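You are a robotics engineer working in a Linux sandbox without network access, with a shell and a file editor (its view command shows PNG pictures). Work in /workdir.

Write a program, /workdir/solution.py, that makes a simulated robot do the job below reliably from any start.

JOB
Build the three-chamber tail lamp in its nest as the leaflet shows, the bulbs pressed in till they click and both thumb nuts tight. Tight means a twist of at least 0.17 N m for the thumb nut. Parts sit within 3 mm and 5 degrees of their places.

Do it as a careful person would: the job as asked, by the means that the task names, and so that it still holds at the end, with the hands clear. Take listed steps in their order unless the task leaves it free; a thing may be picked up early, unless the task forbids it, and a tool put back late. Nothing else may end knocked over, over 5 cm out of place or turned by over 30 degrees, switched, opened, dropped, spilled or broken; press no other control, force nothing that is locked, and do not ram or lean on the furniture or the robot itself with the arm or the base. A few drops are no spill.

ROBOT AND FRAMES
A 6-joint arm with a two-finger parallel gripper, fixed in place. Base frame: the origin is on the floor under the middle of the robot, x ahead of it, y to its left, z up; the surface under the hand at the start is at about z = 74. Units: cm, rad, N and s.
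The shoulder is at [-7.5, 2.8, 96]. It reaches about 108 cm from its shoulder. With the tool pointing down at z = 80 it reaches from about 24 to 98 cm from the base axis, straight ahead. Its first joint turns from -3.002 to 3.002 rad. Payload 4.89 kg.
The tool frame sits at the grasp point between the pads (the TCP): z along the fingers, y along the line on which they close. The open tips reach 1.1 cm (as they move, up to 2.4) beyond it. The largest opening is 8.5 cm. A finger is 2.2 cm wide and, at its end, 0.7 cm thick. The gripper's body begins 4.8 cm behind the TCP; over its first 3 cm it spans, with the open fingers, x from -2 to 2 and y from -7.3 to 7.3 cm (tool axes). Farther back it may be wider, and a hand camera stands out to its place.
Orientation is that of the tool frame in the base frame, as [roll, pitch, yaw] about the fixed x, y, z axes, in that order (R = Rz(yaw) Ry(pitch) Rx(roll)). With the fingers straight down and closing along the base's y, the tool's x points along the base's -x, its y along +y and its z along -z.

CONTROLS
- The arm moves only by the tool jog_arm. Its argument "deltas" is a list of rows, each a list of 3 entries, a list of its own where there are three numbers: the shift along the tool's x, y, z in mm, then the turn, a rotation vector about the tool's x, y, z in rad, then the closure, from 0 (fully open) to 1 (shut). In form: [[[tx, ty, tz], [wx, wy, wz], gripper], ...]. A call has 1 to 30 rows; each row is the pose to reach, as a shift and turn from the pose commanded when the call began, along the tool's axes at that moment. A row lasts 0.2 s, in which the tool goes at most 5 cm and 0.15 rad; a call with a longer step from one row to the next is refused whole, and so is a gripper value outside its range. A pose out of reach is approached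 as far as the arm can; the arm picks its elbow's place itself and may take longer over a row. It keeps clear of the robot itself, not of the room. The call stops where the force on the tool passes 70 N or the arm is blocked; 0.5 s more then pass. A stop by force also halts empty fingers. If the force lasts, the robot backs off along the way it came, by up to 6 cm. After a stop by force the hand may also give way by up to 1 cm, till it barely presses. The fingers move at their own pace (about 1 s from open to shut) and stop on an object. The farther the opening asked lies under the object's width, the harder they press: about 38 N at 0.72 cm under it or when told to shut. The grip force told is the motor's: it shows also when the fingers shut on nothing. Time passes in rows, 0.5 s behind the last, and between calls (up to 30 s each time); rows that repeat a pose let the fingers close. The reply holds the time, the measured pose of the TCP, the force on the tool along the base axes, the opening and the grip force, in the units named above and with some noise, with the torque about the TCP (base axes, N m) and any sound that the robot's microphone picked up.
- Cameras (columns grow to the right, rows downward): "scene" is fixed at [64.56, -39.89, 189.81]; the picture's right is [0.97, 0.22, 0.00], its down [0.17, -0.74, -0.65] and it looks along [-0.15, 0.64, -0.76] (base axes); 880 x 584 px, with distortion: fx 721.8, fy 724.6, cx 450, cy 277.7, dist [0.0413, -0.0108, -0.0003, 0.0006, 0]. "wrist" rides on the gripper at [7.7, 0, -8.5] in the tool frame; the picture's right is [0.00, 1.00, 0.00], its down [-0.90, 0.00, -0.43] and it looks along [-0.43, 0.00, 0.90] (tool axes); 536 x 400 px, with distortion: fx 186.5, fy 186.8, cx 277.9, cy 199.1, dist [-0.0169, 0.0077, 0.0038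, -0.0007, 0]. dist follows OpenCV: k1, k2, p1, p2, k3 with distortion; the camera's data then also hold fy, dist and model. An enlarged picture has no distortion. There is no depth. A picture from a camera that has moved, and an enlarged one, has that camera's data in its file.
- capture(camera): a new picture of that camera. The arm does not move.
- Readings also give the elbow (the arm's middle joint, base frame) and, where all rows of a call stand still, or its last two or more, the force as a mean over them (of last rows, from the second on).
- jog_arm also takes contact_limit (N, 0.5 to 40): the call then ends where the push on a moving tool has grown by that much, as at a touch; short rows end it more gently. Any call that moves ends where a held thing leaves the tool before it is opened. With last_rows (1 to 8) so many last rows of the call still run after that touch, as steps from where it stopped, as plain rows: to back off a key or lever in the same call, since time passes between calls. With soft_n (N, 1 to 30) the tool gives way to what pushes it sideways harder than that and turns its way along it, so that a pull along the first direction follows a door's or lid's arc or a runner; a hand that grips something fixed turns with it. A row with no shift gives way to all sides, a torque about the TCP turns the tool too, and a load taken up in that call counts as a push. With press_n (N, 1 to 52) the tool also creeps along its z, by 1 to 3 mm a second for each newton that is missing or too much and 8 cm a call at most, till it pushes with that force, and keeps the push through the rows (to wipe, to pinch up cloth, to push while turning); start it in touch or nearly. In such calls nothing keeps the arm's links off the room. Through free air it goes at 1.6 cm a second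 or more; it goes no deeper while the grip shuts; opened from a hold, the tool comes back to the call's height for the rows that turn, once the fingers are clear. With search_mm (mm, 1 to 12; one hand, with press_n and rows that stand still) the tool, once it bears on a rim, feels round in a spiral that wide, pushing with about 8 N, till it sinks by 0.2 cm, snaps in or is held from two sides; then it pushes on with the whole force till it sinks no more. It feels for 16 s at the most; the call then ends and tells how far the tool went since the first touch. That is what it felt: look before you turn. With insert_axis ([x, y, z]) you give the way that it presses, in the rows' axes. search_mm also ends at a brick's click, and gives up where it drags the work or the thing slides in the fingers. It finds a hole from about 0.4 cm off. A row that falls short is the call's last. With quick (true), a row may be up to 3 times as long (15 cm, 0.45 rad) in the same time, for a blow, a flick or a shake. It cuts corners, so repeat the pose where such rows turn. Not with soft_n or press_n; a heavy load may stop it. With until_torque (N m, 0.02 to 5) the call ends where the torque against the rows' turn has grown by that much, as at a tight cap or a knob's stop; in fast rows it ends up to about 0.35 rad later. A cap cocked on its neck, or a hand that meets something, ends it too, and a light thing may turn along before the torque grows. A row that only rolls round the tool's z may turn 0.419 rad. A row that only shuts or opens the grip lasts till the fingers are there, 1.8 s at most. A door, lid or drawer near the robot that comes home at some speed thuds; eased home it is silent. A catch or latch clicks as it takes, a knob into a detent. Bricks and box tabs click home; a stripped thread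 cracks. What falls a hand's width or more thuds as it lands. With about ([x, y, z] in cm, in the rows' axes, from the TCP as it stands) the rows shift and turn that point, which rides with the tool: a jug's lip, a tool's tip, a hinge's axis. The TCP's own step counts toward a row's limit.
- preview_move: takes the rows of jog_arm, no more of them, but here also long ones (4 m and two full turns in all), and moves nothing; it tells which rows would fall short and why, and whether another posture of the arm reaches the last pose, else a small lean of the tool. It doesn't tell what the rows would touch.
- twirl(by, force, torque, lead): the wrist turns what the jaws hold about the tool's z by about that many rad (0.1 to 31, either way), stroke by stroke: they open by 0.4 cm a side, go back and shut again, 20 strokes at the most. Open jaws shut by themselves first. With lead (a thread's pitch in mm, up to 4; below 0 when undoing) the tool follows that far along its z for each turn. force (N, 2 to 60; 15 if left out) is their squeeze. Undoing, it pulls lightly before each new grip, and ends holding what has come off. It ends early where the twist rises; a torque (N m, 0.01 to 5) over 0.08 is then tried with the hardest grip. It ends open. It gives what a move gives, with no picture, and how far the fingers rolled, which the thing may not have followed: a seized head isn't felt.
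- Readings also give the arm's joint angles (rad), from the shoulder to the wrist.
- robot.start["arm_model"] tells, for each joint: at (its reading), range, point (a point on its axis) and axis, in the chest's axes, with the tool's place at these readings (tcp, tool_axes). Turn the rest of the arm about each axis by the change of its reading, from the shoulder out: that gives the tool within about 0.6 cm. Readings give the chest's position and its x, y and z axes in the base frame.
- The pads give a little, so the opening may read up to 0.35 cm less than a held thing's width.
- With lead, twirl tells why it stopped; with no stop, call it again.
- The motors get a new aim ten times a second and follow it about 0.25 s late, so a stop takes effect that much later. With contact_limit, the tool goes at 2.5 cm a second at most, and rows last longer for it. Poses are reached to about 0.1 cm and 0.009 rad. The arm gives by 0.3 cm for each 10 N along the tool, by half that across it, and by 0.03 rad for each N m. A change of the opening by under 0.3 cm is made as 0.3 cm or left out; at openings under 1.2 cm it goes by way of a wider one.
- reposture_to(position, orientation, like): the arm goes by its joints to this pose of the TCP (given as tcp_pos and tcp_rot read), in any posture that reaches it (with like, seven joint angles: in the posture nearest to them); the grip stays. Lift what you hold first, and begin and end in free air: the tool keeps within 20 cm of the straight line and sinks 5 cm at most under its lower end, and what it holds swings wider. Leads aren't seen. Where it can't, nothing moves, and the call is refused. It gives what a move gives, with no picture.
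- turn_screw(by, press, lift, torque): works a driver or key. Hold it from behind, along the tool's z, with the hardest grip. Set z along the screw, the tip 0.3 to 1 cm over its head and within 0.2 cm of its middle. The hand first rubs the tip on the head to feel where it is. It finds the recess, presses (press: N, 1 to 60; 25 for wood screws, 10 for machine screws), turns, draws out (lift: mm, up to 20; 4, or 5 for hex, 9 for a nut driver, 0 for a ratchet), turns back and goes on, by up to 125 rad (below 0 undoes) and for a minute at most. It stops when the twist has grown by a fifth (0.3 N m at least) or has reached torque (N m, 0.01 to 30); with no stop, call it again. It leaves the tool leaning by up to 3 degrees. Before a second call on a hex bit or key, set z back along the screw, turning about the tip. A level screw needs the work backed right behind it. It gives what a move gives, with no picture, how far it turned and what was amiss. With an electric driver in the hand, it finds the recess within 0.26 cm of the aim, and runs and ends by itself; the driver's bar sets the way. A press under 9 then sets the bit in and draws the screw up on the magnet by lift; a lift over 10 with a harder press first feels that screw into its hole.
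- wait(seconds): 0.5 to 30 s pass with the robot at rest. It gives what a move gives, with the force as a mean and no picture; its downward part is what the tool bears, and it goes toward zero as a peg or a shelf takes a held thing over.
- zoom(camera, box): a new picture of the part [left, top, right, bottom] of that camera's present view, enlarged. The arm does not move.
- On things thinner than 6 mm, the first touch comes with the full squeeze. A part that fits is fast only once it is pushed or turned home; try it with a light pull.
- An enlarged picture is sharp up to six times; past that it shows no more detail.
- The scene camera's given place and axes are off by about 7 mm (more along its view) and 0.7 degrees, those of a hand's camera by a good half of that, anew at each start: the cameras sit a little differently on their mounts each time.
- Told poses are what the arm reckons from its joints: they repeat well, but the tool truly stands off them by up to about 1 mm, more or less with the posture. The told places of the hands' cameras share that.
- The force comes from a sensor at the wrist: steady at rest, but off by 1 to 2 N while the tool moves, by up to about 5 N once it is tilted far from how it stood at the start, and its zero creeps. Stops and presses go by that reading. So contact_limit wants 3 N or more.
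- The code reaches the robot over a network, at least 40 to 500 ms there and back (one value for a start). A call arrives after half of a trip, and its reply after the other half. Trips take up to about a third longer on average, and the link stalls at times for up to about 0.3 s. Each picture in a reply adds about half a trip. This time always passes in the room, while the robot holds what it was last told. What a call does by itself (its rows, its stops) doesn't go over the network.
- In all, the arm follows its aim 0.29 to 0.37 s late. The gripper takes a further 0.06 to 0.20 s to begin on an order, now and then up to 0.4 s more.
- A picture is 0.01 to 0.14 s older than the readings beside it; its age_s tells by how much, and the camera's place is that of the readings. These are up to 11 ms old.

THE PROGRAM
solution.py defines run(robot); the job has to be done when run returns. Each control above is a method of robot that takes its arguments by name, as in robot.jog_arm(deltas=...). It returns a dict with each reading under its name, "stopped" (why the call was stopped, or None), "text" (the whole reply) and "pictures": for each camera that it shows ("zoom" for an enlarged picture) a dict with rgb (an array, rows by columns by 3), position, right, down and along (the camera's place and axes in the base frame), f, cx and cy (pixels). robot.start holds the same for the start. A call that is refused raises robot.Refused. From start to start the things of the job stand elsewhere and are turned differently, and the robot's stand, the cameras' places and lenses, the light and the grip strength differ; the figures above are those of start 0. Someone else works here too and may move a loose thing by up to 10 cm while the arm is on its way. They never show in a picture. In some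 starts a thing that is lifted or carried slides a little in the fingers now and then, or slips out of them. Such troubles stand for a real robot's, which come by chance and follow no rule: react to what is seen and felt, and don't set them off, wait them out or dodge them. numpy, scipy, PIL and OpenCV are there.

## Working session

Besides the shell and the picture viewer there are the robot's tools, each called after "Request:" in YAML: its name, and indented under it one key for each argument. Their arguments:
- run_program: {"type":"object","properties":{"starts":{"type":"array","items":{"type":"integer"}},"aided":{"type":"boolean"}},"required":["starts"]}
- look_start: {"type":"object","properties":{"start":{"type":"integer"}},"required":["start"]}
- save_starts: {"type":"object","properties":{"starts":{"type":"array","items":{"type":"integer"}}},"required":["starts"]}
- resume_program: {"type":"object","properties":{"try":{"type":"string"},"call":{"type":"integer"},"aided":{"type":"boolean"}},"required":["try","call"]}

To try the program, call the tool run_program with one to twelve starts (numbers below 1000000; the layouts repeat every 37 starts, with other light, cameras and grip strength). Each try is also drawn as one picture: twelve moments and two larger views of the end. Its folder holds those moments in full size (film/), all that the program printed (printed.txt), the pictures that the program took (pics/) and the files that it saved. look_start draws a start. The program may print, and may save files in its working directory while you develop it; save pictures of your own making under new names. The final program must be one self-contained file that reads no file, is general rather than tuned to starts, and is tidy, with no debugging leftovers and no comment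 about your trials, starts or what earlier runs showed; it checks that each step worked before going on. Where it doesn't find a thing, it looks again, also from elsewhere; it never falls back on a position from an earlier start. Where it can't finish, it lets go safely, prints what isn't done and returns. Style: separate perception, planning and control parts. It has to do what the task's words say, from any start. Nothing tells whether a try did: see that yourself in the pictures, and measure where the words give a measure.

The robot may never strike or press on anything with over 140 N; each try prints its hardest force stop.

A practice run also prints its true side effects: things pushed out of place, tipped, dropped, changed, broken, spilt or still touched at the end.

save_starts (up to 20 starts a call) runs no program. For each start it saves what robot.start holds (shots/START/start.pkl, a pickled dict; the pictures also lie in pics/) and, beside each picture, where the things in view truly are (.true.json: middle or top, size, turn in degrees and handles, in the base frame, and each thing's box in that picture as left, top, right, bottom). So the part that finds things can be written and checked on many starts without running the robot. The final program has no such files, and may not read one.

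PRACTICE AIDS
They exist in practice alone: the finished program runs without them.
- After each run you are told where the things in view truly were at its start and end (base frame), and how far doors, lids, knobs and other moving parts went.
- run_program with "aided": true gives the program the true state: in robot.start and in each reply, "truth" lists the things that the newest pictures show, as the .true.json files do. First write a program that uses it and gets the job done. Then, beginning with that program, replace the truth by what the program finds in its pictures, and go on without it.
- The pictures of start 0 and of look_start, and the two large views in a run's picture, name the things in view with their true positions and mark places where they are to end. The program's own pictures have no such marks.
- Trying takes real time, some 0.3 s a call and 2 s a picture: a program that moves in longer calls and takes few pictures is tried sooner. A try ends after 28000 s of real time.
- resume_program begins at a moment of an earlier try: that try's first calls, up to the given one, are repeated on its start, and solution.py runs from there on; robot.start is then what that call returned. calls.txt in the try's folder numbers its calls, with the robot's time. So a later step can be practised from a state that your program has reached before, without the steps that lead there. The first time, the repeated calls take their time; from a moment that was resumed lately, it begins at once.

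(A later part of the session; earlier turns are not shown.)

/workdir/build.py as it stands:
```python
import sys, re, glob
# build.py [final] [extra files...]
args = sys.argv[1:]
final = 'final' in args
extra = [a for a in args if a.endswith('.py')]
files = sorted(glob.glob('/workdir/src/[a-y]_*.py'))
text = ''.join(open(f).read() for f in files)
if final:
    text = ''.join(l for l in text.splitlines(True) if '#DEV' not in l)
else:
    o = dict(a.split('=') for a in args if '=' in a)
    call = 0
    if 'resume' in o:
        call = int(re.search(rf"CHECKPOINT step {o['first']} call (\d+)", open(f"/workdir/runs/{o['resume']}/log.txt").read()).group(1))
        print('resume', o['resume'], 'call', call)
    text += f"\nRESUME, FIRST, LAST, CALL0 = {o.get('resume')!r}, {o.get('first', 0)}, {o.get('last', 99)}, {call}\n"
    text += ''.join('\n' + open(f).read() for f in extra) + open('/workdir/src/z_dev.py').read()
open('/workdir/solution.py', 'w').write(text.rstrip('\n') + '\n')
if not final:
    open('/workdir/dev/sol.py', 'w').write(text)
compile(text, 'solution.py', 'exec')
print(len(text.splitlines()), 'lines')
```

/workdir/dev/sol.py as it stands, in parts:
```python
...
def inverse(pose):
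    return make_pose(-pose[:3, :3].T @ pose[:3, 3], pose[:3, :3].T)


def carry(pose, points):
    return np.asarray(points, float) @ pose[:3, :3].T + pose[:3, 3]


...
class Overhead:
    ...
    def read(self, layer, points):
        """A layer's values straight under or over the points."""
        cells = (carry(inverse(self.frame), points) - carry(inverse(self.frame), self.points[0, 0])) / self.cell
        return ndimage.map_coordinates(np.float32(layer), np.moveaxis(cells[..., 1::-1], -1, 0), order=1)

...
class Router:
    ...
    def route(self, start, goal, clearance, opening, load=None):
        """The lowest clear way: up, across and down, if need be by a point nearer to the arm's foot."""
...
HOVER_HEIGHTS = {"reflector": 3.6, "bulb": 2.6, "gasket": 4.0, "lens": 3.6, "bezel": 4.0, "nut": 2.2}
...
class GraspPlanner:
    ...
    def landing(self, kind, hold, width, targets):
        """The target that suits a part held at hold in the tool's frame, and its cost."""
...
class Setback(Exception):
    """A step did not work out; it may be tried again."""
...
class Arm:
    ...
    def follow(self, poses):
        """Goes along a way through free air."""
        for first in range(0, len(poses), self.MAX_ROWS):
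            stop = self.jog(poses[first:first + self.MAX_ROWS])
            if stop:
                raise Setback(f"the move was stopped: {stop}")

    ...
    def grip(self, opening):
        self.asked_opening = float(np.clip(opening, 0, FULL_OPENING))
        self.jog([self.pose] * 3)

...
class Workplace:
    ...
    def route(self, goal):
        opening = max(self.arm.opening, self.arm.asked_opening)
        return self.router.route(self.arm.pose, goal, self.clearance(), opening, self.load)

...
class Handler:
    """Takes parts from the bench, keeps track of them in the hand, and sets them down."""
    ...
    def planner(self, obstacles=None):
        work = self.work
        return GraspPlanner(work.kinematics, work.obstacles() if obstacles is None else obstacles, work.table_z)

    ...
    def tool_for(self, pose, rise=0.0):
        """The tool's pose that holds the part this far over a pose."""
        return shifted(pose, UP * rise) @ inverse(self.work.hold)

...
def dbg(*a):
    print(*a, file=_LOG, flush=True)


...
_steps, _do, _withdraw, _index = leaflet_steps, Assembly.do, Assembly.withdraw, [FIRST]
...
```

Request:
run_program:
  starts: [37,38,39,40,41,43,45,46,47,48,52,54]
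  aided: true

```text
start 37: the program ran to its end; ended at 1504 s after 595 calls; force stops 0; side effects: none; picture: runs/031_start37/film.png
truly, at the start (base frame, cm): triple reflector middle [25.4, 60.1, 74.8], turned 36.0 degrees; lamp gasket middle [24.3, 76.6, 75.6], turned 49.0 degrees; lamp bezel middle [60.6, 34.6, 75.8], turned 48.0 degrees; orange lens middle [68.2, 22.3, 75.8], turned -57.0 degrees; red lens middle [74.7, 13.7, 75.8], turned 30.0 degrees; white lens middle [76.1, 34.8, 75.8], turned -4.0 degrees; orange wedge bulb middle [38.3, 70.0, 75.0], turned -113.0 degrees; clear wedge bulb middle [34.8, 67.8, 75.0], turned -140.0 degrees; clear wedge bulb middle [13.9, 94.2, 75.0], turned -173.0 degrees; thumb nut middle [82.1, 52.3, 74.8], turned 0.0 degrees; thumb nut middle [75.7, 44.5, 74.8], turned 40.0 degrees; lamp housing middle [45.3, 52.3, 77.5], turned -45.0 degrees; blue parts rest middle [60.6, 34.6, 74.7], turned -42.0 degrees
truly, at the end (base frame, cm): lamp gasket middle [45.4, 52.3, 77.4], turned -45.0 degrees; lamp bezel middle [45.4, 52.4, 78.3], turned -45.0 degrees; orange lens middle [41.1, 56.5, 79.4], turned -25.0 degrees; red lens middle [45.4, 52.3, 79.4], turned 30.0 degrees; white lens middle [49.6, 48.1, 79.4], turned -19.0 degrees; thumb nut middle [53.7, 44.0, 79.6], turned -11.0 degrees; thumb nut middle [37.0, 60.7, 79.6], turned 47.0 degrees; lamp housing middle [45.3, 52.3, 77.5], turned -45.0 degrees; blue parts rest middle [60.6, 34.6, 74.7], turned -42.0 degrees; leaflet middle [65.5, 76.4, 87.3], turned -39.0 degrees
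gasket at +0 cm: the move was stopped: stopped in row 5: the held thing left the tool; the commanded pose is now the measured one

start 38: the program ran to its end; ended at 1389 s after 538 calls; force stops 0; side effects: none; picture: runs/031_start38/film.png
truly, at the start (base frame, cm): triple reflector middle [51.5, 39.6, 74.8], turned -36.0 degrees; lamp gasket middle [41.4, 73.7, 75.6], turned 48.0 degrees; lamp bezel middle [77.6, 31.0, 75.8], turned 46.0 degrees; orange lens middle [79.6, 10.7, 75.8], turned -28.0 degrees; red lens middle [96.4, 32.5, 75.8], turned -66.0 degrees; white lens middle [96.4, 16.3, 75.8], turned 58.0 degrees; orange wedge bulb middle [26.1, 78.4, 75.0], turned 26.0 degrees; clear wedge bulb middle [47.9, 60.6, 75.0], turned 109.0 degrees; clear wedge bulb middle [41.9, 65.1, 75.0], turned 174.0 degrees; thumb nut middle [84.6, 27.0, 74.8], turned -77.0 degrees; thumb nut middle [81.5, 19.1, 74.8], turned 56.0 degrees
truly, at the end (base frame, cm): lamp gasket middle [63.0, 48.9, 77.4], turned -45.0 degrees; lamp bezel middle [62.9, 48.8, 78.3], turned -45.0 degrees; orange lens middle [58.6, 53.1, 79.4], turned 20.0 degrees; red lens middle [62.9, 48.9, 79.4], turned 12.0 degrees; white lens middle [67.2, 44.7, 79.4], turned 55.0 degrees; thumb nut middle [54.6, 57.1, 79.6], turned -37.0 degrees; thumb nut middle [71.3, 40.5, 79.6], turned 64.0 degrees; lamp housing middle [62.9, 48.8, 77.5], turned -45.0 degrees; blue parts rest middle [77.6, 31.0, 74.7], turned -44.0 degrees; leaflet middle [87.1, 63.3, 87.3], turned -38.0 degrees

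start 39: the program ran to its end; ended at 1428 s after 540 calls; force stops 0; side effects: none; picture: runs/031_start39/film.png
truly, at the start (base frame, cm): triple reflector middle [24.0, 55.7, 74.8], turned 93.0 degrees; lamp gasket middle [23.0, 76.6, 75.6], turned 47.0 degrees; lamp bezel middle [58.6, 37.9, 75.8], turned 52.0 degrees; orange lens middle [89.1, 29.0, 75.8], turned 40.0 degrees; red lens middle [78.2, 13.2, 75.8], turned -52.0 degrees; white lens middle [65.4, 30.0, 75.8], turned 149.0 degrees; orange wedge bulb middle [42.2, 67.7, 75.0], turned 118.0 degrees; clear wedge bulb middle [35.7, 77.9, 75.0], turned -61.0 degrees; clear wedge bulb middle [32.5, 66.5, 75.0], turned 119.0 degrees; thumb nut middle [39.5, 38.0, 74.8], turned -172.0 degrees; thumb nut middle [67.0, 19.3, 74.8], turned 89.0 degrees; blue parts rest middle [58.6, 37.9, 74.7], turned -38.0 degrees
truly, at the end (base frame, cm): lamp gasket middle [45.2, 52.3, 77.4], turned -45.0 degrees; lamp bezel middle [45.3, 52.4, 78.3], turned -45.0 degrees; orange lens middle [41.0, 56.6, 79.4], turned 73.0 degrees; red lens middle [45.3, 52.5, 79.4], turned -66.0 degrees; white lens middle [49.6, 48.2, 79.4], turned 139.0 degrees; thumb nut middle [36.9, 60.7, 79.6], turned -158.0 degrees; thumb nut middle [53.6, 44.0, 79.6], turned 106.0 degrees; blue parts rest middle [58.6, 37.9, 74.7], turned -38.0 degrees; lamp housing middle [45.3, 52.3, 77.5], turned -45.0 degrees; leaflet middle [71.4, 64.4, 87.3], turned -54.0 degrees

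start 40: the program ran to its end; ended at 1405 s after 555 calls; force stops 0; side effects: none; picture: runs/031_start40/film.png
truly, at the start (base frame, cm): triple reflector middle [49.5, -29.3, 74.8], turned -35.0 degrees; lamp gasket middle [69.1, -29.5, 75.6], turned -45.0 degrees; lamp bezel middle [28.3, -68.6, 75.8], turned -45.0 degrees; orange lens middle [39.4, -88.7, 75.8], turned 76.0 degrees; red lens middle [16.5, -86.1, 75.8], turned 27.0 degrees; white lens middle [11.1, -64.5, 75.8], turned 177.0 degrees; orange wedge bulb middle [88.7, -32.0, 75.0], turned -104.0 degrees; clear wedge bulb middle [57.5, -54.0, 75.0], turned -4.0 degrees; clear wedge bulb middle [59.4, -40.6, 75.0], turned -83.0 degrees; thumb nut middle [1.1, -74.7, 74.8], turned 157.0 degrees; thumb nut middle [33.2, -44.6, 74.8], turned 56.0 degrees; yellow parts rest middle [69.1, -29.5, 74.7], turned -135.0 degrees; bulb rack middle [76.7, -25.1, 75.0], turned -135.0 degrees; lamp housing middle [45.3, -52.3, 77.5], turned -135.0 degrees
truly, at the end (base frame, cm): lamp gasket middle [45.2, -52.4, 77.4], turned -135.0 degrees; lamp bezel middle [45.2, -52.4, 78.3], turned -135.0 degrees; orange lens middle [49.5, -48.2, 79.4], turned 90.0 degrees; red lens middle [45.3, -52.4, 79.4], turned 30.0 degrees; white lens middle [41.0, -56.7, 79.4], turned -164.0 degrees; thumb nut middle [36.9, -60.7, 79.6], turned 172.0 degrees; thumb nut middle [53.6, -44.0, 79.6], turned 70.0 degrees; lamp housing middle [45.2, -52.4, 77.5], turned -135.0 degrees; blue parts rest middle [28.3, -68.6, 74.7], turned -135.0 degrees; leaflet middle [66.2, -74.5, 87.3], turned -124.0 degrees

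start 41: the program ran to its end; ended at 1527 s after 547 calls; force stops 0; side effects: none; picture: runs/031_start41/film.png
truly, at the start (base frame, cm): triple reflector middle [45.8, 50.3, 74.8], turned 108.0 degrees; lamp gasket middle [27.1, 78.0, 75.6], turned 34.0 degrees; lamp bezel middle [70.0, 44.4, 75.8], turned 47.0 degrees; orange lens middle [62.0, 67.7, 75.8], turned 113.0 degrees; red lens middle [69.4, 23.3, 75.8], turned 124.0 degrees; white lens middle [76.4, 33.3, 75.8], turned -4.0 degrees; orange wedge bulb middle [43.5, 93.6, 75.0], turned 64.0 degrees; clear wedge bulb middle [34.2, 65.3, 75.0], turned 17.0 degrees; clear wedge bulb middle [37.2, 74.1, 75.0], turned 112.0 degrees; thumb nut middle [86.2, 46.0, 74.8], turned 64.0 degrees; thumb nut middle [82.7, 39.8, 74.8], turned -77.0 degrees; yellow parts rest middle [27.1, 78.0, 74.7], turned -56.0 degrees
truly, at the end (base frame, cm): lamp gasket middle [52.4, 59.5, 77.4], turned -45.0 degrees; lamp bezel middle [52.3, 59.5, 78.3], turned -45.0 degrees; orange lens middle [48.1, 63.7, 79.4], turned 110.0 degrees; red lens middle [52.3, 59.4, 79.4], turned 108.0 degrees; white lens middle [56.5, 55.2, 79.4], turned -19.0 degrees; thumb nut middle [60.7, 51.1, 79.6], turned 88.0 degrees; thumb nut middle [44.0, 67.8, 79.6], turned -43.0 degrees; lamp housing middle [52.3, 59.4, 77.5], turned -45.0 degrees; blue parts rest middle [70.0, 44.4, 74.7], turned -43.0 degrees; leaflet middle [79.8, 71.0, 87.3], turned -46.0 degrees

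start 43: the program ran to its end; ended at 1306 s after 525 calls; force stops 0; side effects: none; picture: runs/031_start43/film.png
truly, at the start (base frame, cm): triple reflector middle [33.4, 44.6, 74.8], turned 17.0 degrees; lamp gasket middle [19.8, 67.9, 75.6], turned 37.0 degrees; lamp bezel middle [59.0, 29.8, 75.8], turned 45.0 degrees; orange lens middle [67.9, 48.4, 75.8], turned -96.0 degrees; red lens middle [55.6, 58.6, 75.8], turned 74.0 degrees; white lens middle [75.2, 31.3, 75.8], turned -9.0 degrees; orange wedge bulb middle [21.4, 82.6, 75.0], turned -170.0 degrees; clear wedge bulb middle [42.9, 64.3, 75.0], turned 61.0 degrees; clear wedge bulb middle [29.2, 60.1, 75.0], turned -82.0 degrees; thumb nut middle [73.1, 15.1, 74.8], turned 167.0 degrees; thumb nut middle [70.6, 24.0, 74.8], turned 56.0 degrees; blue parts rest middle [59.0, 29.8, 74.7], turned -45.0 degrees
truly, at the end (base frame, cm): lamp gasket middle [48.9, 48.8, 77.4], turned -45.0 degrees; lamp bezel middle [48.8, 48.8, 78.3], turned -45.0 degrees; orange lens middle [44.6, 53.0, 79.4], turned -76.0 degrees; red lens middle [48.9, 48.8, 79.4], turned 33.0 degrees; white lens middle [53.1, 44.6, 79.4], turned -26.0 degrees; thumb nut middle [57.2, 40.5, 79.6], turned -168.0 degrees; thumb nut middle [40.5, 57.1, 79.6], turned 73.0 degrees; lamp housing middle [48.8, 48.8, 77.5], turned -45.0 degrees; blue parts rest middle [59.0, 29.8, 74.7], turned -45.0 degrees; leaflet middle [68.1, 72.6, 87.3], turned -39.0 degrees
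nut at +12 cm: it is no longer where it was seen

start 45: the program ran to its end; ended at 1293 s after 517 calls; force stops 0; side effects: none; picture: runs/031_start45/film.png
truly, at the start (base frame, cm): triple reflector middle [34.7, 34.2, 74.8], turned 44.0 degrees; lamp gasket middle [16.3, 63.2, 75.6], turned 68.0 degrees; lamp bezel middle [58.7, 30.8, 75.8], turned 48.0 degrees; orange lens middle [38.4, 26.0, 75.8], turned -61.0 degrees; red lens middle [45.6, 62.4, 75.8], turned -145.0 degrees; white lens middle [70.9, 28.9, 75.8], turned 136.0 degrees; orange wedge bulb middle [22.4, 53.8, 75.0], turned -44.0 degrees; clear wedge bulb middle [5.5, 71.3, 75.0], turned -141.0 degrees; clear wedge bulb middle [38.8, 65.3, 75.0], turned -166.0 degrees; thumb nut middle [62.2, 17.2, 74.8], turned -39.0 degrees; thumb nut middle [62.7, 45.7, 74.8], turned -108.0 degrees; yellow parts rest middle [16.3, 63.2, 74.7], turned -22.0 degrees; bulb rack middle [14.5, 80.3, 75.0], turned -45.0 degrees; lamp housing middle [41.7, 48.8, 77.5], turned -45.0 degrees
truly, at the end (base frame, cm): lamp gasket middle [41.7, 48.8, 77.4], turned -45.0 degrees; lamp bezel middle [41.7, 48.8, 78.3], turned -45.0 degrees; orange lens middle [37.4, 53.1, 79.4], turned -38.0 degrees; red lens middle [41.7, 48.9, 79.4], turned 175.0 degrees; white lens middle [45.9, 44.6, 79.4], turned 129.0 degrees; thumb nut middle [50.1, 40.5, 79.6], turned -17.0 degrees; thumb nut middle [33.3, 57.1, 79.6], turned -97.0 degrees; lamp housing middle [41.7, 48.8, 77.5], turned -45.0 degrees; blue parts rest middle [58.7, 30.8, 74.7], turned -42.0 degrees; leaflet middle [66.8, 69.3, 87.3], turned -54.0 degrees

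start 46: the program ran to its end; ended at 1456 s after 532 calls; force stops 0; side effects: none; picture: runs/031_start46/film.png
truly, at the start (base frame, cm): triple reflector middle [34.8, 40.1, 74.8], turned -29.0 degrees; lamp gasket middle [21.3, 65.6, 75.6], turned 64.0 degrees; lamp bezel middle [61.2, 24.2, 75.8], turned 44.0 degrees; orange lens middle [73.9, 17.9, 75.8], turned -117.0 degrees; red lens middle [49.0, 27.0, 75.8], turned -47.0 degrees; white lens middle [85.3, 38.8, 75.8], turned -37.0 degrees; orange wedge bulb middle [26.6, 84.9, 75.0], turned -42.0 degrees; clear wedge bulb middle [40.1, 60.9, 75.0], turned -26.0 degrees; clear wedge bulb middle [13.9, 85.8, 75.0], turned 121.0 degrees; thumb nut middle [76.5, 37.9, 74.8], turned 64.0 degrees; thumb nut middle [58.9, 43.3, 74.8], turned -57.0 degrees; lamp housing middle [45.3, 45.3, 77.5], turned -45.0 degrees; leaflet middle [58.5, 74.5, 87.3], turned -45.0 degrees; yellow parts rest middle [21.3, 65.6, 74.7], turned -26.0 degrees
truly, at the end (base frame, cm): lamp gasket middle [45.3, 45.2, 77.4], turned -45.0 degrees; lamp bezel middle [45.3, 45.3, 78.3], turned -45.0 degrees; orange lens middle [41.0, 49.5, 79.4], turned -72.0 degrees; red lens middle [45.3, 45.3, 79.4], turned -63.0 degrees; white lens middle [49.6, 41.1, 79.4], turned -64.0 degrees; thumb nut middle [53.6, 36.9, 79.6], turned 57.0 degrees; thumb nut middle [36.9, 53.6, 79.6], turned -60.0 degrees; lamp housing middle [45.3, 45.3, 77.5], turned -45.0 degrees; blue parts rest middle [61.2, 24.2, 74.7], turned -46.0 degrees; leaflet middle [58.5, 74.5, 87.3], turned -45.0 degrees

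start 47: the program ran to its end; ended at 1314 s after 537 calls; force stops 0; side effects: none; picture: runs/031_start47/film.png
truly, at the start (base frame, cm): triple reflector middle [29.0, 67.9, 74.8], turned 45.0 degrees; lamp gasket middle [21.6, 74.4, 75.6], turned 42.0 degrees; lamp bezel middle [62.5, 36.5, 75.8], turned 46.0 degrees; orange lens middle [75.9, 23.8, 75.8], turned -80.0 degrees; red lens middle [66.6, 11.4, 75.8], turned 52.0 degrees; white lens middle [65.1, 22.1, 75.8], turned -130.0 degrees; orange wedge bulb middle [36.0, 76.5, 75.0], turned -21.0 degrees; clear wedge bulb middle [23.9, 58.6, 75.0], turned 61.0 degrees; clear wedge bulb middle [29.4, 50.9, 75.0], turned 156.0 degrees; thumb nut middle [79.8, 33.7, 74.8], turned 160.0 degrees; thumb nut middle [55.8, 20.7, 74.8], turned 74.0 degrees; blue parts rest middle [62.5, 36.5, 74.7], turned -44.0 degrees; lamp housing middle [45.3, 52.3, 77.5], turned -45.0 degrees
truly, at the end (base frame, cm): lamp gasket middle [45.3, 52.3, 77.4], turned -45.0 degrees; lamp bezel middle [45.3, 52.4, 78.3], turned -45.0 degrees; orange lens middle [41.0, 56.6, 79.4], turned -48.0 degrees; red lens middle [45.3, 52.4, 79.4], turned 50.0 degrees; white lens middle [49.6, 48.1, 79.4], turned -145.0 degrees; thumb nut middle [53.7, 44.0, 79.6], turned 171.0 degrees; thumb nut middle [36.9, 60.6, 79.6], turned 98.0 degrees; lamp housing middle [45.3, 52.3, 77.5], turned -45.0 degrees; blue parts rest middle [62.5, 36.5, 74.7], turned -44.0 degrees; leaflet middle [68.8, 68.8, 87.3], turned -37.0 degrees

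start 48: the program ran to its end; ended at 1403 s after 591 calls; force stops 0; side effects: none; picture: runs/031_start48/film.png
truly, at the start (base frame, cm): triple reflector middle [56.9, -21.9, 74.8], turned -26.0 degrees; lamp gasket middle [68.6, -15.2, 75.6], turned -38.0 degrees; lamp bezel middle [24.2, -51.9, 75.8], turned -42.0 degrees; orange lens middle [8.9, -66.7, 75.8], turned 59.0 degrees; red lens middle [28.4, -76.8, 75.8], turned 47.0 degrees; white lens middle [37.5, -26.2, 75.8], turned -62.0 degrees; orange wedge bulb middle [66.4, -36.1, 75.0], turned 83.0 degrees; clear wedge bulb middle [50.5, -23.5, 75.0], turned -76.0 degrees; clear wedge bulb middle [85.7, -22.1, 75.0], turned 165.0 degrees; thumb nut middle [40.3, -54.4, 74.8], turned 103.0 degrees; thumb nut middle [24.5, -84.2, 74.8], turned -99.0 degrees; lamp housing middle [45.3, -38.2, 77.5], turned -135.0 degrees; yellow parts rest middle [68.6, -15.2, 74.7], turned -128.0 degrees
truly, at the end (base frame, cm): lamp gasket middle [45.2, -38.2, 77.4], turned -135.0 degrees; lamp bezel middle [45.3, -38.3, 78.3], turned -135.0 degrees; orange lens middle [49.5, -34.0, 79.4], turned 107.0 degrees; red lens middle [45.3, -38.3, 79.4], turned 50.0 degrees; white lens middle [41.1, -42.5, 79.4], turned -90.0 degrees; thumb nut middle [53.6, -29.9, 79.6], turned 110.0 degrees; thumb nut middle [36.9, -46.6, 79.6], turned -87.0 degrees; lamp housing middle [45.3, -38.2, 77.5], turned -135.0 degrees; blue parts rest middle [24.2, -51.9, 74.7], turned -132.0 degrees; leaflet middle [60.4, -64.7, 87.3], turned -131.0 degrees

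start 52: the program ran to its end; ended at 1393 s after 552 calls; force stops 0; side effects: none; picture: runs/031_start52/film.png
truly, at the start (base frame, cm): triple reflector middle [52.5, 72.2, 74.8], turned 130.0 degrees; lamp gasket middle [24.6, 77.0, 75.6], turned 67.0 degrees; lamp bezel middle [62.8, 47.3, 75.8], turned 38.0 degrees; orange lens middle [67.4, 27.6, 75.8], turned -41.0 degrees; red lens middle [83.3, 33.9, 75.8], turned 110.0 degrees; white lens middle [44.0, 46.7, 75.8], turned -58.0 degrees; orange wedge bulb middle [15.3, 94.6, 75.0], turned -57.0 degrees; clear wedge bulb middle [33.7, 68.7, 75.0], turned -140.0 degrees; clear wedge bulb middle [30.6, 66.4, 75.0], turned 61.0 degrees; thumb nut middle [76.5, 19.9, 74.8], turned -168.0 degrees; thumb nut middle [74.8, 38.8, 74.8], turned 78.0 degrees
truly, at the end (base frame, cm): lamp gasket middle [48.8, 63.1, 77.4], turned 135.0 degrees; lamp bezel middle [48.8, 63.1, 78.3], turned 135.0 degrees; orange lens middle [44.6, 67.3, 79.4], turned -2.0 degrees; red lens middle [48.8, 63.1, 79.4], turned -170.0 degrees; white lens middle [53.1, 58.8, 79.4], turned -88.0 degrees; thumb nut middle [57.1, 54.6, 79.6], turned -134.0 degrees; thumb nut middle [40.4, 71.3, 79.6], turned 102.0 degrees; lamp housing middle [48.8, 63.0, 77.5], turned -45.0 degrees; blue parts rest middle [62.8, 47.3, 74.7], turned -52.0 degrees; leaflet middle [65.5, 85.0, 87.3], turned -47.0 degrees

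start 54: the program ran to its end; ended at 1428 s after 560 calls; force stops 0; side effects: none; picture: runs/031_start54/film.png
truly, at the start (base frame, cm): triple reflector middle [39.0, 46.9, 74.8], turned 111.0 degrees; lamp gasket middle [30.1, 68.6, 75.6], turned 45.0 degrees; lamp bezel middle [73.6, 27.4, 75.8], turned 49.0 degrees; orange lens middle [80.9, 4.3, 75.8], turned -43.0 degrees; red lens middle [74.4, 45.4, 75.8], turned 130.0 degrees; white lens middle [50.2, 38.9, 75.8], turned 138.0 degrees; orange wedge bulb middle [39.0, 65.2, 75.0], turned -121.0 degrees; clear wedge bulb middle [45.0, 64.4, 75.0], turned 132.0 degrees; clear wedge bulb middle [15.7, 79.8, 75.0], turned -101.0 degrees; thumb nut middle [84.1, 49.2, 74.8], turned -82.0 degrees; thumb nut middle [90.4, 6.9, 74.8], turned -160.0 degrees; lamp housing middle [55.9, 48.8, 77.5], turned -45.0 degrees; blue parts rest middle [73.6, 27.4, 74.7], turned -41.0 degrees
truly, at the end (base frame, cm): lamp gasket middle [56.0, 48.8, 77.4], turned -45.0 degrees; lamp bezel middle [55.9, 48.8, 78.3], turned -45.0 degrees; orange lens middle [51.7, 53.0, 79.4], turned 0.0 degrees; red lens middle [55.9, 48.7, 79.4], turned 102.0 degrees; white lens middle [60.1, 44.5, 79.4], turned 109.0 degrees; thumb nut middle [47.6, 57.1, 79.6], turned -74.0 degrees; thumb nut middle [64.3, 40.5, 79.6], turned -139.0 degrees; lamp housing middle [55.9, 48.8, 77.5], turned -45.0 degrees; blue parts rest middle [73.6, 27.4, 74.7], turned -41.0 degrees; leaflet middle [67.7, 73.6, 87.3], turned -48.0 degrees
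```

```bash
cd /workdir && grep -h "twirl" runs/031_start43/log.txt | tail -4 | cut -c1-520; grep -h "heard" runs/03[01]_*/log.txt | sed 's/.*heard/heard/' | cut -c1-60 | sort | uniq -c; cat runs/031_start43/printed.txt | head; ls runs/031_start43 | grep -v -e "^ov" -e "^held" -e "^ck"
```

```text
  #471 t1166.0 twirl0 {'by': 6.283185307179586, 'force': 15, 'torque': 0.25, 'lead': 1.0} [57.15, 40.44, 81.68] F [-0.5, -0.4, -0.9] T [0.05, -0.05, 0.02] w 3.6 0.1 mean force: [-0.57, -0.49, -0.94] fingers rolled: 6.283 strokes: 4
  #478 t1203.7 twirl0 {'by': 6.283185307179586, 'force': 15, 'torque': 0.25, 'lead': 1.0} [57.1, 40.47, 81.66] F [-1.1, -0.1, -0.8] T [0.02, -0.14, 0.02] w 3.56 0.2 mean force: [-0.83, -0.35, -0.78] fingers rolled: 6.283 strokes: 4
  #485 t1224.5 twirl0 {'by': 6.283185307179586, 'force': 15, 'torque': 0.25, 'lead': 1.0} [57.09, 40.48, 81.76] F [-0.5, -1.0, -0.4] T [0.14, -0.08, 0.02] w 3.64 0.1 mean force: [-0.42, -0.96, -0.56] fingers rolled: 0.157 strokes: 2 stopped: the twist at the wrist rose to the torque asked for
  #509 t1279.9 twirl0 {'by': 6.283185307179586, 'force': 15, 'torque': 0.25, 'lead': 1.0} [40.43, 57.09, 81.7] F [-0.1, -0.6, -0.3] T [0.08, -0.01, 0.02] w 3.64 0.1 mean force: [-0.22, -0.62, -0.44] fingers rolled: 0.157 strokes: 2 stopped: the twist at the wrist rose to the torque asked for
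     66 heard: snap
nut at +12 cm: it is no longer where it was seen
calls.txt
film
film.png
log.txt
pics
printed.txt
solution.py
```

```bash
cd /workdir && cat > dev/audit.py <<'E'
import sys,re,numpy as np
for r in sys.argv[1:]:
    s=open(r+'/log.txt').read()
    h=re.findall(r"TRUTH lamp housing \[(.*?)\] yaw (\S+)",s)[-1]; c=np.array(h[0].split(','),float); a=np.radians(float(h[1])); ax=np.array([np.cos(a),np.sin(a)])
    seated={}
    for n,p in re.findall(r"TRUTH (\w+ wedge bulb|triple reflector) \[(.*?)\]",s):
        p=np.array(p.split(','),float); x=(p-c)[:2]@ax; y=np.cross(np.r_[ax,0],np.r_[(p-c)[:2],0])[2]
        if abs(y)<.4 and p[2]<79.05 and abs(x)<7: seated[n.split()[0][0]+str(round(x/6))]=p[2]
    F=max(np.linalg.norm(np.array(f.split(','),float)) for f in re.findall(r" F \[(.*?)\]",s))
    sb=[m[:28] for m in re.findall(r"SETBACK .*?cm (.*)",s)]
    print(r.split('/')[-1],'snap',s.count('heard: snap'),'tight',s.count('twist at the wrist rose'),' '.join(f"{k}:{v}" for k,v in seated.items()),'maxF %.0f'%F,'LEANT'*('leant' in s),'THUD'*('thud' in s),'REFUSED'*('refused' in s),'drag'*('\ndrag' in s),sb or '')
E
python3 dev/audit.py runs/030_* runs/031_*
```

```text
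030_start12 snap 3 tight 3 t0:77.7 o-1:78.9 c0:78.8 c1:78.8 maxF 31     ['it is no longer where it was']
030_start13 snap 3 tight 3 t0:77.7 o-1:78.8 c0:78.8 c1:78.8 maxF 33     ['it is no longer where it was']
030_start14 snap 3 tight 3 t0:77.7 o-1:78.8 c0:78.7 c1:78.8 maxF 31     ['it does not go into its seat']
030_start15 snap 3 tight 3 t0:77.7 o-1:78.9 c0:78.8 c1:78.9 maxF 32     ['there is no room for the fin', 'there is no room for the fin', 'there is no room for the fin', 'there is no room for the fin', 'there is no room for the fin', 'it is no longer where it was']
030_start16 snap 3 tight 3 t0:77.7 o-1:78.7 c0:78.7 c1:78.9 maxF 35     
030_start17 snap 3 tight 3 t0:77.7 o-1:78.8 c0:78.8 c1:78.8 maxF 33     ['it does not go into its seat', 'it does not go into its seat', 'the move was stopped: stoppe', 'the move was stopped: stoppe', 'the move was stopped: stoppe', 'it is no longer where it was']
030_start18 snap 3 tight 3 t0:77.7 o-1:78.8 c0:78.8 c1:78.8 maxF 34     ['there is no clear way']
030_start19 snap 3 tight 3 t0:77.7 o-1:78.8 c0:78.7 c1:78.8 maxF 34     ['it does not go into its seat', 'it does not go into its seat', 'the move was stopped: stoppe']
030_start5 snap 3 tight 3 t0:77.7 o-1:78.8 c0:78.8 c1:78.8 maxF 32     
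030_start7 snap 3 tight 3 t0:77.7 o-1:78.8 c0:78.9 c1:78.8 maxF 34     ['the move was stopped: stoppe']
031_start37 snap 3 tight 3 t0:77.7 o-1:78.8 c0:78.8 c1:78.8 maxF 33     ['the move was stopped: stoppe']
031_start38 snap 3 tight 3 t0:77.7 o-1:78.9 c0:78.8 c1:78.8 maxF 33     
031_start39 snap 3 tight 3 t0:77.7 o-1:78.8 c0:78.7 c1:78.8 maxF 23     
031_start40 snap 3 tight 3 t0:77.7 o-1:78.8 c0:78.8 c1:78.8 maxF 32     
031_start41 snap 3 tight 3 t0:77.7 o-1:78.9 c0:78.8 c1:78.8 maxF 23     
031_start43 snap 3 tight 3 t0:77.7 o-1:78.9 c0:78.8 c1:78.8 maxF 34     ['it is no longer where it was']
031_start45 snap 3 tight 3 t0:77.7 o-1:78.8 c0:78.9 c1:78.8 maxF 32     
031_start46 snap 3 tight 3 t0:77.7 o-1:78.8 c0:78.8 c1:78.9 maxF 33     
031_start47 snap 3 tight 3 t0:77.7 o-1:78.8 c0:78.9 c1:78.7 maxF 24     
031_start48 snap 3 tight 3 t0:77.7 o-1:78.8 c0:78.9 c1:78.9 maxF 32     
031_start52 snap 3 tight 3 t0:77.7 o-1:78.9 c0:78.9 c1:78.8 maxF 24     
031_start54 snap 3 tight 3 t0:77.7 o-1:78.8 c0:78.8 c1:78.7 maxF 33     
```

View /workdir/runs/031_start48/film.png

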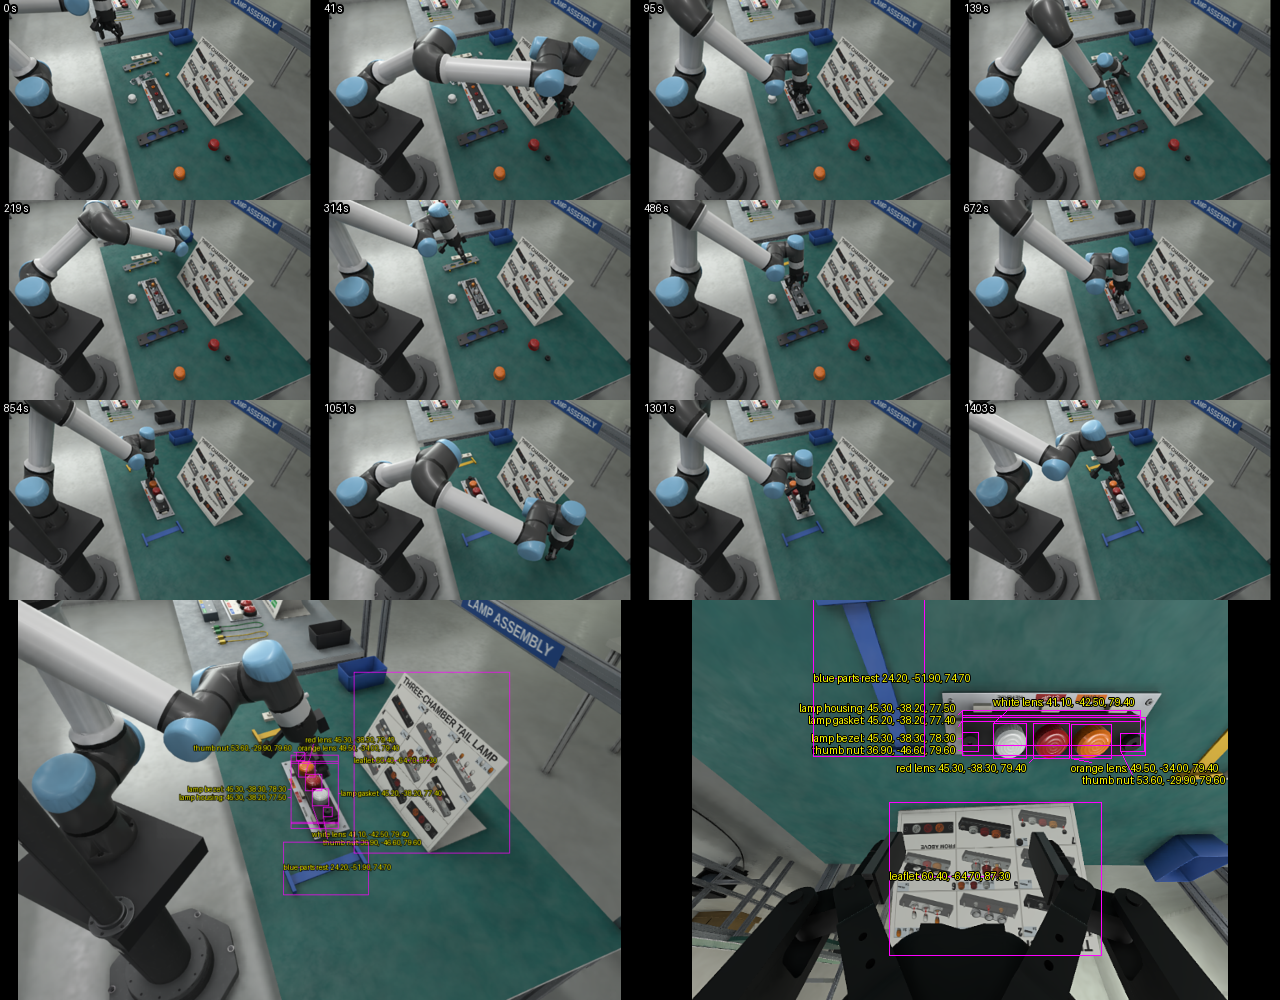

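```bash
cd /workdir && cat dev/x_cfg.py dev/x_drop.py; cat src/c_find2.py
```

```text
SEED = 0
DROPS = {0: "nest", 1: "nest", 2: "nest", 3: "mat", 4: "nest", 5: "nest", 6: "mat", 7: "nest", 8: "nest", 9: "nest", 10: "mat"}
_hover = Handler.hover
_dropped = set()


def _hover_drop(self, targets):
    work, arm = self.work, self.arm
    thing = work.held
    key = _index[0]
    if len(targets) == 1 or key in _dropped or key not in DROPS:
        return _hover(self, targets)
    _dropped.add(key)
    dice = np.random.default_rng(int(abs(arm.pose[0, 3]) * 100) + key + SEED)
    target = self.planner().landing(thing.kind, work.hold, self.width, targets)[0]
    for _ in range(30):
        how = DROPS[key]
        goal = self.tool_for(target, HOVER_HEIGHTS[thing.kind] + 1.5)
        if how == "nest":
            offset = work.nest.pose[:3, :3] @ (dice.uniform(-5, 5), dice.uniform(-4, 4), 0)
            twist = dice.normal(size=3) * (0.05, 0.05, 0.4)
        else:
            offset = work.nest.pose[:3, :3] @ (dice.uniform(-20, 20), dice.uniform(-14, -9), -1.5)
            twist = dice.normal(size=3) * ((0.15, 0.15, 0.5) if thing.kind in PLATES else (0.6, 0.6, 0.5))
        part = goal @ work.hold
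        goal = make_pose(part[:3, 3] + offset, turn(twist) @ part[:3, :3]) @ inverse(work.hold)
        try:
            work.travel(goal, goal)
            break
        except Setback as s:
            if "no clear way" not in str(s):
                raise
    dbg("DROP", thing.name, how)
    arm.grip(min(arm.opening + 2.5, 8.5))
    raise Setback("dropped on purpose")


Handler.hover = _hover_drop
# ======================================================================================
# Perception: a part that lies anyhow
# ======================================================================================

def changes(view, before, z):
    """The pixels that differ from an earlier view from the same place; what both show lies near the height z."""
    pixels = np.dstack(np.meshgrid(*[np.arange(size) for size in view.size]))
    earlier = before.sample(before.smooth, view.on_level(pixels, z))
    unknown = earlier.sum(2) == 0
    earlier *= np.median((view.smooth / (earlier + 1))[~unknown], axis=0)
    slack = np.ones((5, 5))
    gap = np.maximum(view.smooth - cv2.dilate(earlier, slack), cv2.erode(earlier, slack) - view.smooth)
    return (gap > 5 + 0.1 * earlier).any(2) | unknown


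class Trace:
    """How ill each pixel of a view fits a sought part: not at all on unexplained patches of its tint, most on the mat."""

    def __init__(self, view, thing, known, changed=True):
        self.view = view
        tints = Tints(view.smooth)
        scale = view.focal[0] / np.linalg.norm(thing.position - view.eye)
        tint = next(each.tint for group in STENCILS for each in group
                    if (each.kind, each.colour) == (thing.kind, thing.colour))
        covered = view.cover([*view.blockers, *known])
        fresh = (cv2.distanceTransform(np.uint8(~covered), cv2.DIST_L2, 3) > 0.15 * scale) & changed
        likely = cv2.morphologyEx(np.uint8(fresh & (getattr(tints, tint) > 0.5)), cv2.MORPH_OPEN, np.ones((3, 3)))
        labels = ndimage.label(likely)[0]
        largest = 2.5 * np.prod(np.sort(np.ptp(thing.shape.corners, axis=0))[1:]) * scale ** 2
        likely[np.bincount(labels.ravel())[labels] > largest] = 0
        distance = cv2.distanceTransform(1 - likely, cv2.DIST_L2, 3).clip(0, 1e4) / scale
        weight = np.select([(tints.mat > 0.5) & ~covered, fresh & (tints.blue + tints.yellow < 0.5)], [1.0, 0.3], 0.5)
        self.fit = np.float32(0.5 - weight * distance / (distance + 0.3))

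    def misfit(self, points):
        return 0.5 - self.view.sample(self.fit, points)


def probe_points(shape):
    """About a hundred points on the part's rims and corners."""
    points = np.vstack([solid.corners for solid in shape.solids] + [shape.edges[:, :3]])
    chosen = [0]
    gaps = np.full(len(points), np.inf)
    while len(chosen) < 100:
        gaps = np.minimum(gaps, np.linalg.norm(points - points[chosen[-1]], axis=1))
        chosen.append(gaps.argmax())
    return points[chosen]


def silhouette_poses(thing, traces, reach, table_z):
    """Unlike poses within reach of the part's last place in which it would explain the traces, best first.

    Random poses on the likely spots are bettered by ever smaller random steps.
    """
    dice = np.random.default_rng(0)
    probes = probe_points(thing.shape)
    middle = probes.mean(0)
    probes = probes - middle
    arms = np.sqrt((probes ** 2).sum(1).mean() - (probes ** 2).mean(0))

    def misfit(places, axes):
        points = probes @ axes.transpose(0, 2, 1) + places[:, None]
        sunk = np.maximum(table_z - points[..., 2].min(1), 0)
        return np.mean([trace.misfit(points).mean(1) for trace in traces], 0) + 0.5 * sunk

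    across = np.arange(-reach, reach, 0.4)
    spots = box_corners(thing.position[0] + across, thing.position[1] + across, table_z + np.arange(0.3, 9, 0.4))
    spots = spots.reshape(len(across), -1, 3)
    costs = np.mean([trace.misfit(spots) for trace in traces], 0)
    if costs.min() > 0.35:
        return []
    count = 12000
    axes = Rotation.from_quat(dice.normal(size=(count, 4))).as_matrix()
    if thing.kind in PLATES:
        axes = turn(dice.uniform(-np.pi, np.pi, (count, 1)) * UP) @ turn(dice.normal(size=(count, 3)) * (0.5, 0.12, 0))
    places = dice.choice(spots[costs < costs.min() + 0.1], count)
    places -= np.einsum("nij,nj->ni", axes, dice.choice(probes, count))
    costs = misfit(places, axes)
    for keep, stride in zip(np.geomspace(400, 60, 30).astype(int), np.geomspace(0.6, 0.03, 30)):
        best = np.repeat(np.argsort(costs)[:keep], 8)
        steps = dice.normal(size=(len(best), 6)) * stride * (np.arange(len(best)) % 8 > 0)[:, None]
        places, axes = places[best] + steps[:, :3], axes[best] @ turn(steps[:, 3:] / arms)
        costs = misfit(places, axes)
        best = costs.reshape(keep, 8).argmin(1) + 8 * np.arange(keep)
        places, axes, costs = places[best], axes[best], costs[best]
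    poses = []
    for index in np.argsort(costs):
        pose = make_pose(places[index] - axes[index] @ middle, axes[index])
        if len(poses) < 8 and all(mismatch(thing.kind, pose, other) > 0.35 for other in poses):
            poses.append(pose)
    return poses


def mismatch(kind, pose, other):
    """How far the part's points lie apart in two poses, its symmetries aside."""
    corners = SHAPES[kind].corners
    relative = inverse(other) @ pose
    relative = relative @ spun(rot_z(-heading(relative[:3, 0]) if kind in ROUND else np.pi * (relative[0, 0] < 0)))
    return float(np.linalg.norm(carry(relative, corners) - corners, axis=1).max())


def fit_anyhow(thing, traces, reach, solids, table_z, hints=()):
    """The pose and support of a part that has tumbled or leans. It has to rest on the bench or on one of the solids."""
    views = [trace.view for trace in traces]
    probes = probe_points(thing.shape)
    middle = thing.shape.solids[-1].middle * (0, 0, 1)
    turning_over = make_pose(2 * middle, rot_x(np.pi))

    def fit(start):
        if thing.kind in ("gasket", "bezel") and start[2, 2] < 0:
            start = start @ turning_over
        pose, support = fit_pose(thing.shape, views, start, (0.5, 0.5, 0.5, 0.2, 0.2, 0.2), reach=0.4)
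        points = carry(pose, probes)
        misfit = np.mean([trace.misfit(points[None]).mean() for trace in traces])
        gap = np.min([points[:, 2] - table_z] + [solid.distance(points) for solid in solids])
        dbg("      guess", brief(pose), "support %.2f misfit %.2f gap %.2f" % (support, misfit, gap))  #DEV
        return support - misfit - 0.3 * min(abs(gap), 0.6), pose, support

    starts = silhouette_poses(thing, traces, reach, table_z)
    if starts and thing.kind not in PLATES:
        starts += [start @ turning_over for start in starts[:4]]
        starts += [make_pose((*carry(starts[0], middle)[:2], table_z))] * (thing.kind in ROUND)
    best = max([(0.0, thing.pose, 0.0), *map(fit, [*starts, *hints])], key=lambda each: each[0])
    for step in np.random.default_rng(0).normal(size=(12 if 0 < best[2] < 0.75 else 0, 6)) * 0.35:
        start = best[1] @ make_pose(step[:3], turn(step[3:] / np.ptp(probes, axis=0)[[1, 0, 0]]))
        best = max(best, fit(start), key=lambda each: each[0])
    return best[1:]
```

```bash
cd /workdir && cat > dev/x_way.py <<'E'
_hover = Handler.hover
_dropped = set()


def _hover_drop(self, targets):
    work, arm = self.work, self.arm
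    thing = work.held
    key = _index[0]
    if len(targets) == 1 or key in _dropped:
        return _hover(self, targets)
    _dropped.add(key)
    dice = np.random.default_rng(int(abs(arm.pose[0, 3]) * 100) + key)
    target = self.planner().landing(thing.kind, work.hold, self.width, targets)[0]
    way = work.route(self.tool_for(target, HOVER_HEIGHTS[thing.kind] + 0.5))
    if not way:
        return _hover(self, targets)
    share = dice.uniform(0.1, 1.0)
    arm.follow(way[:max(1, int(share * len(way)))])
    dbg("DROP", thing.name, round(share, 2), carry(inverse(work.nest.pose), (arm.pose @ work.hold)[:3, 3]).round(0))
    arm.grip(min(arm.opening + 2.0, 8.5))
    raise Setback("dropped on purpose")


Handler.hover = _hover_drop
E
python3 build.py dev/x_way.py
```

```text
2550 lines
```

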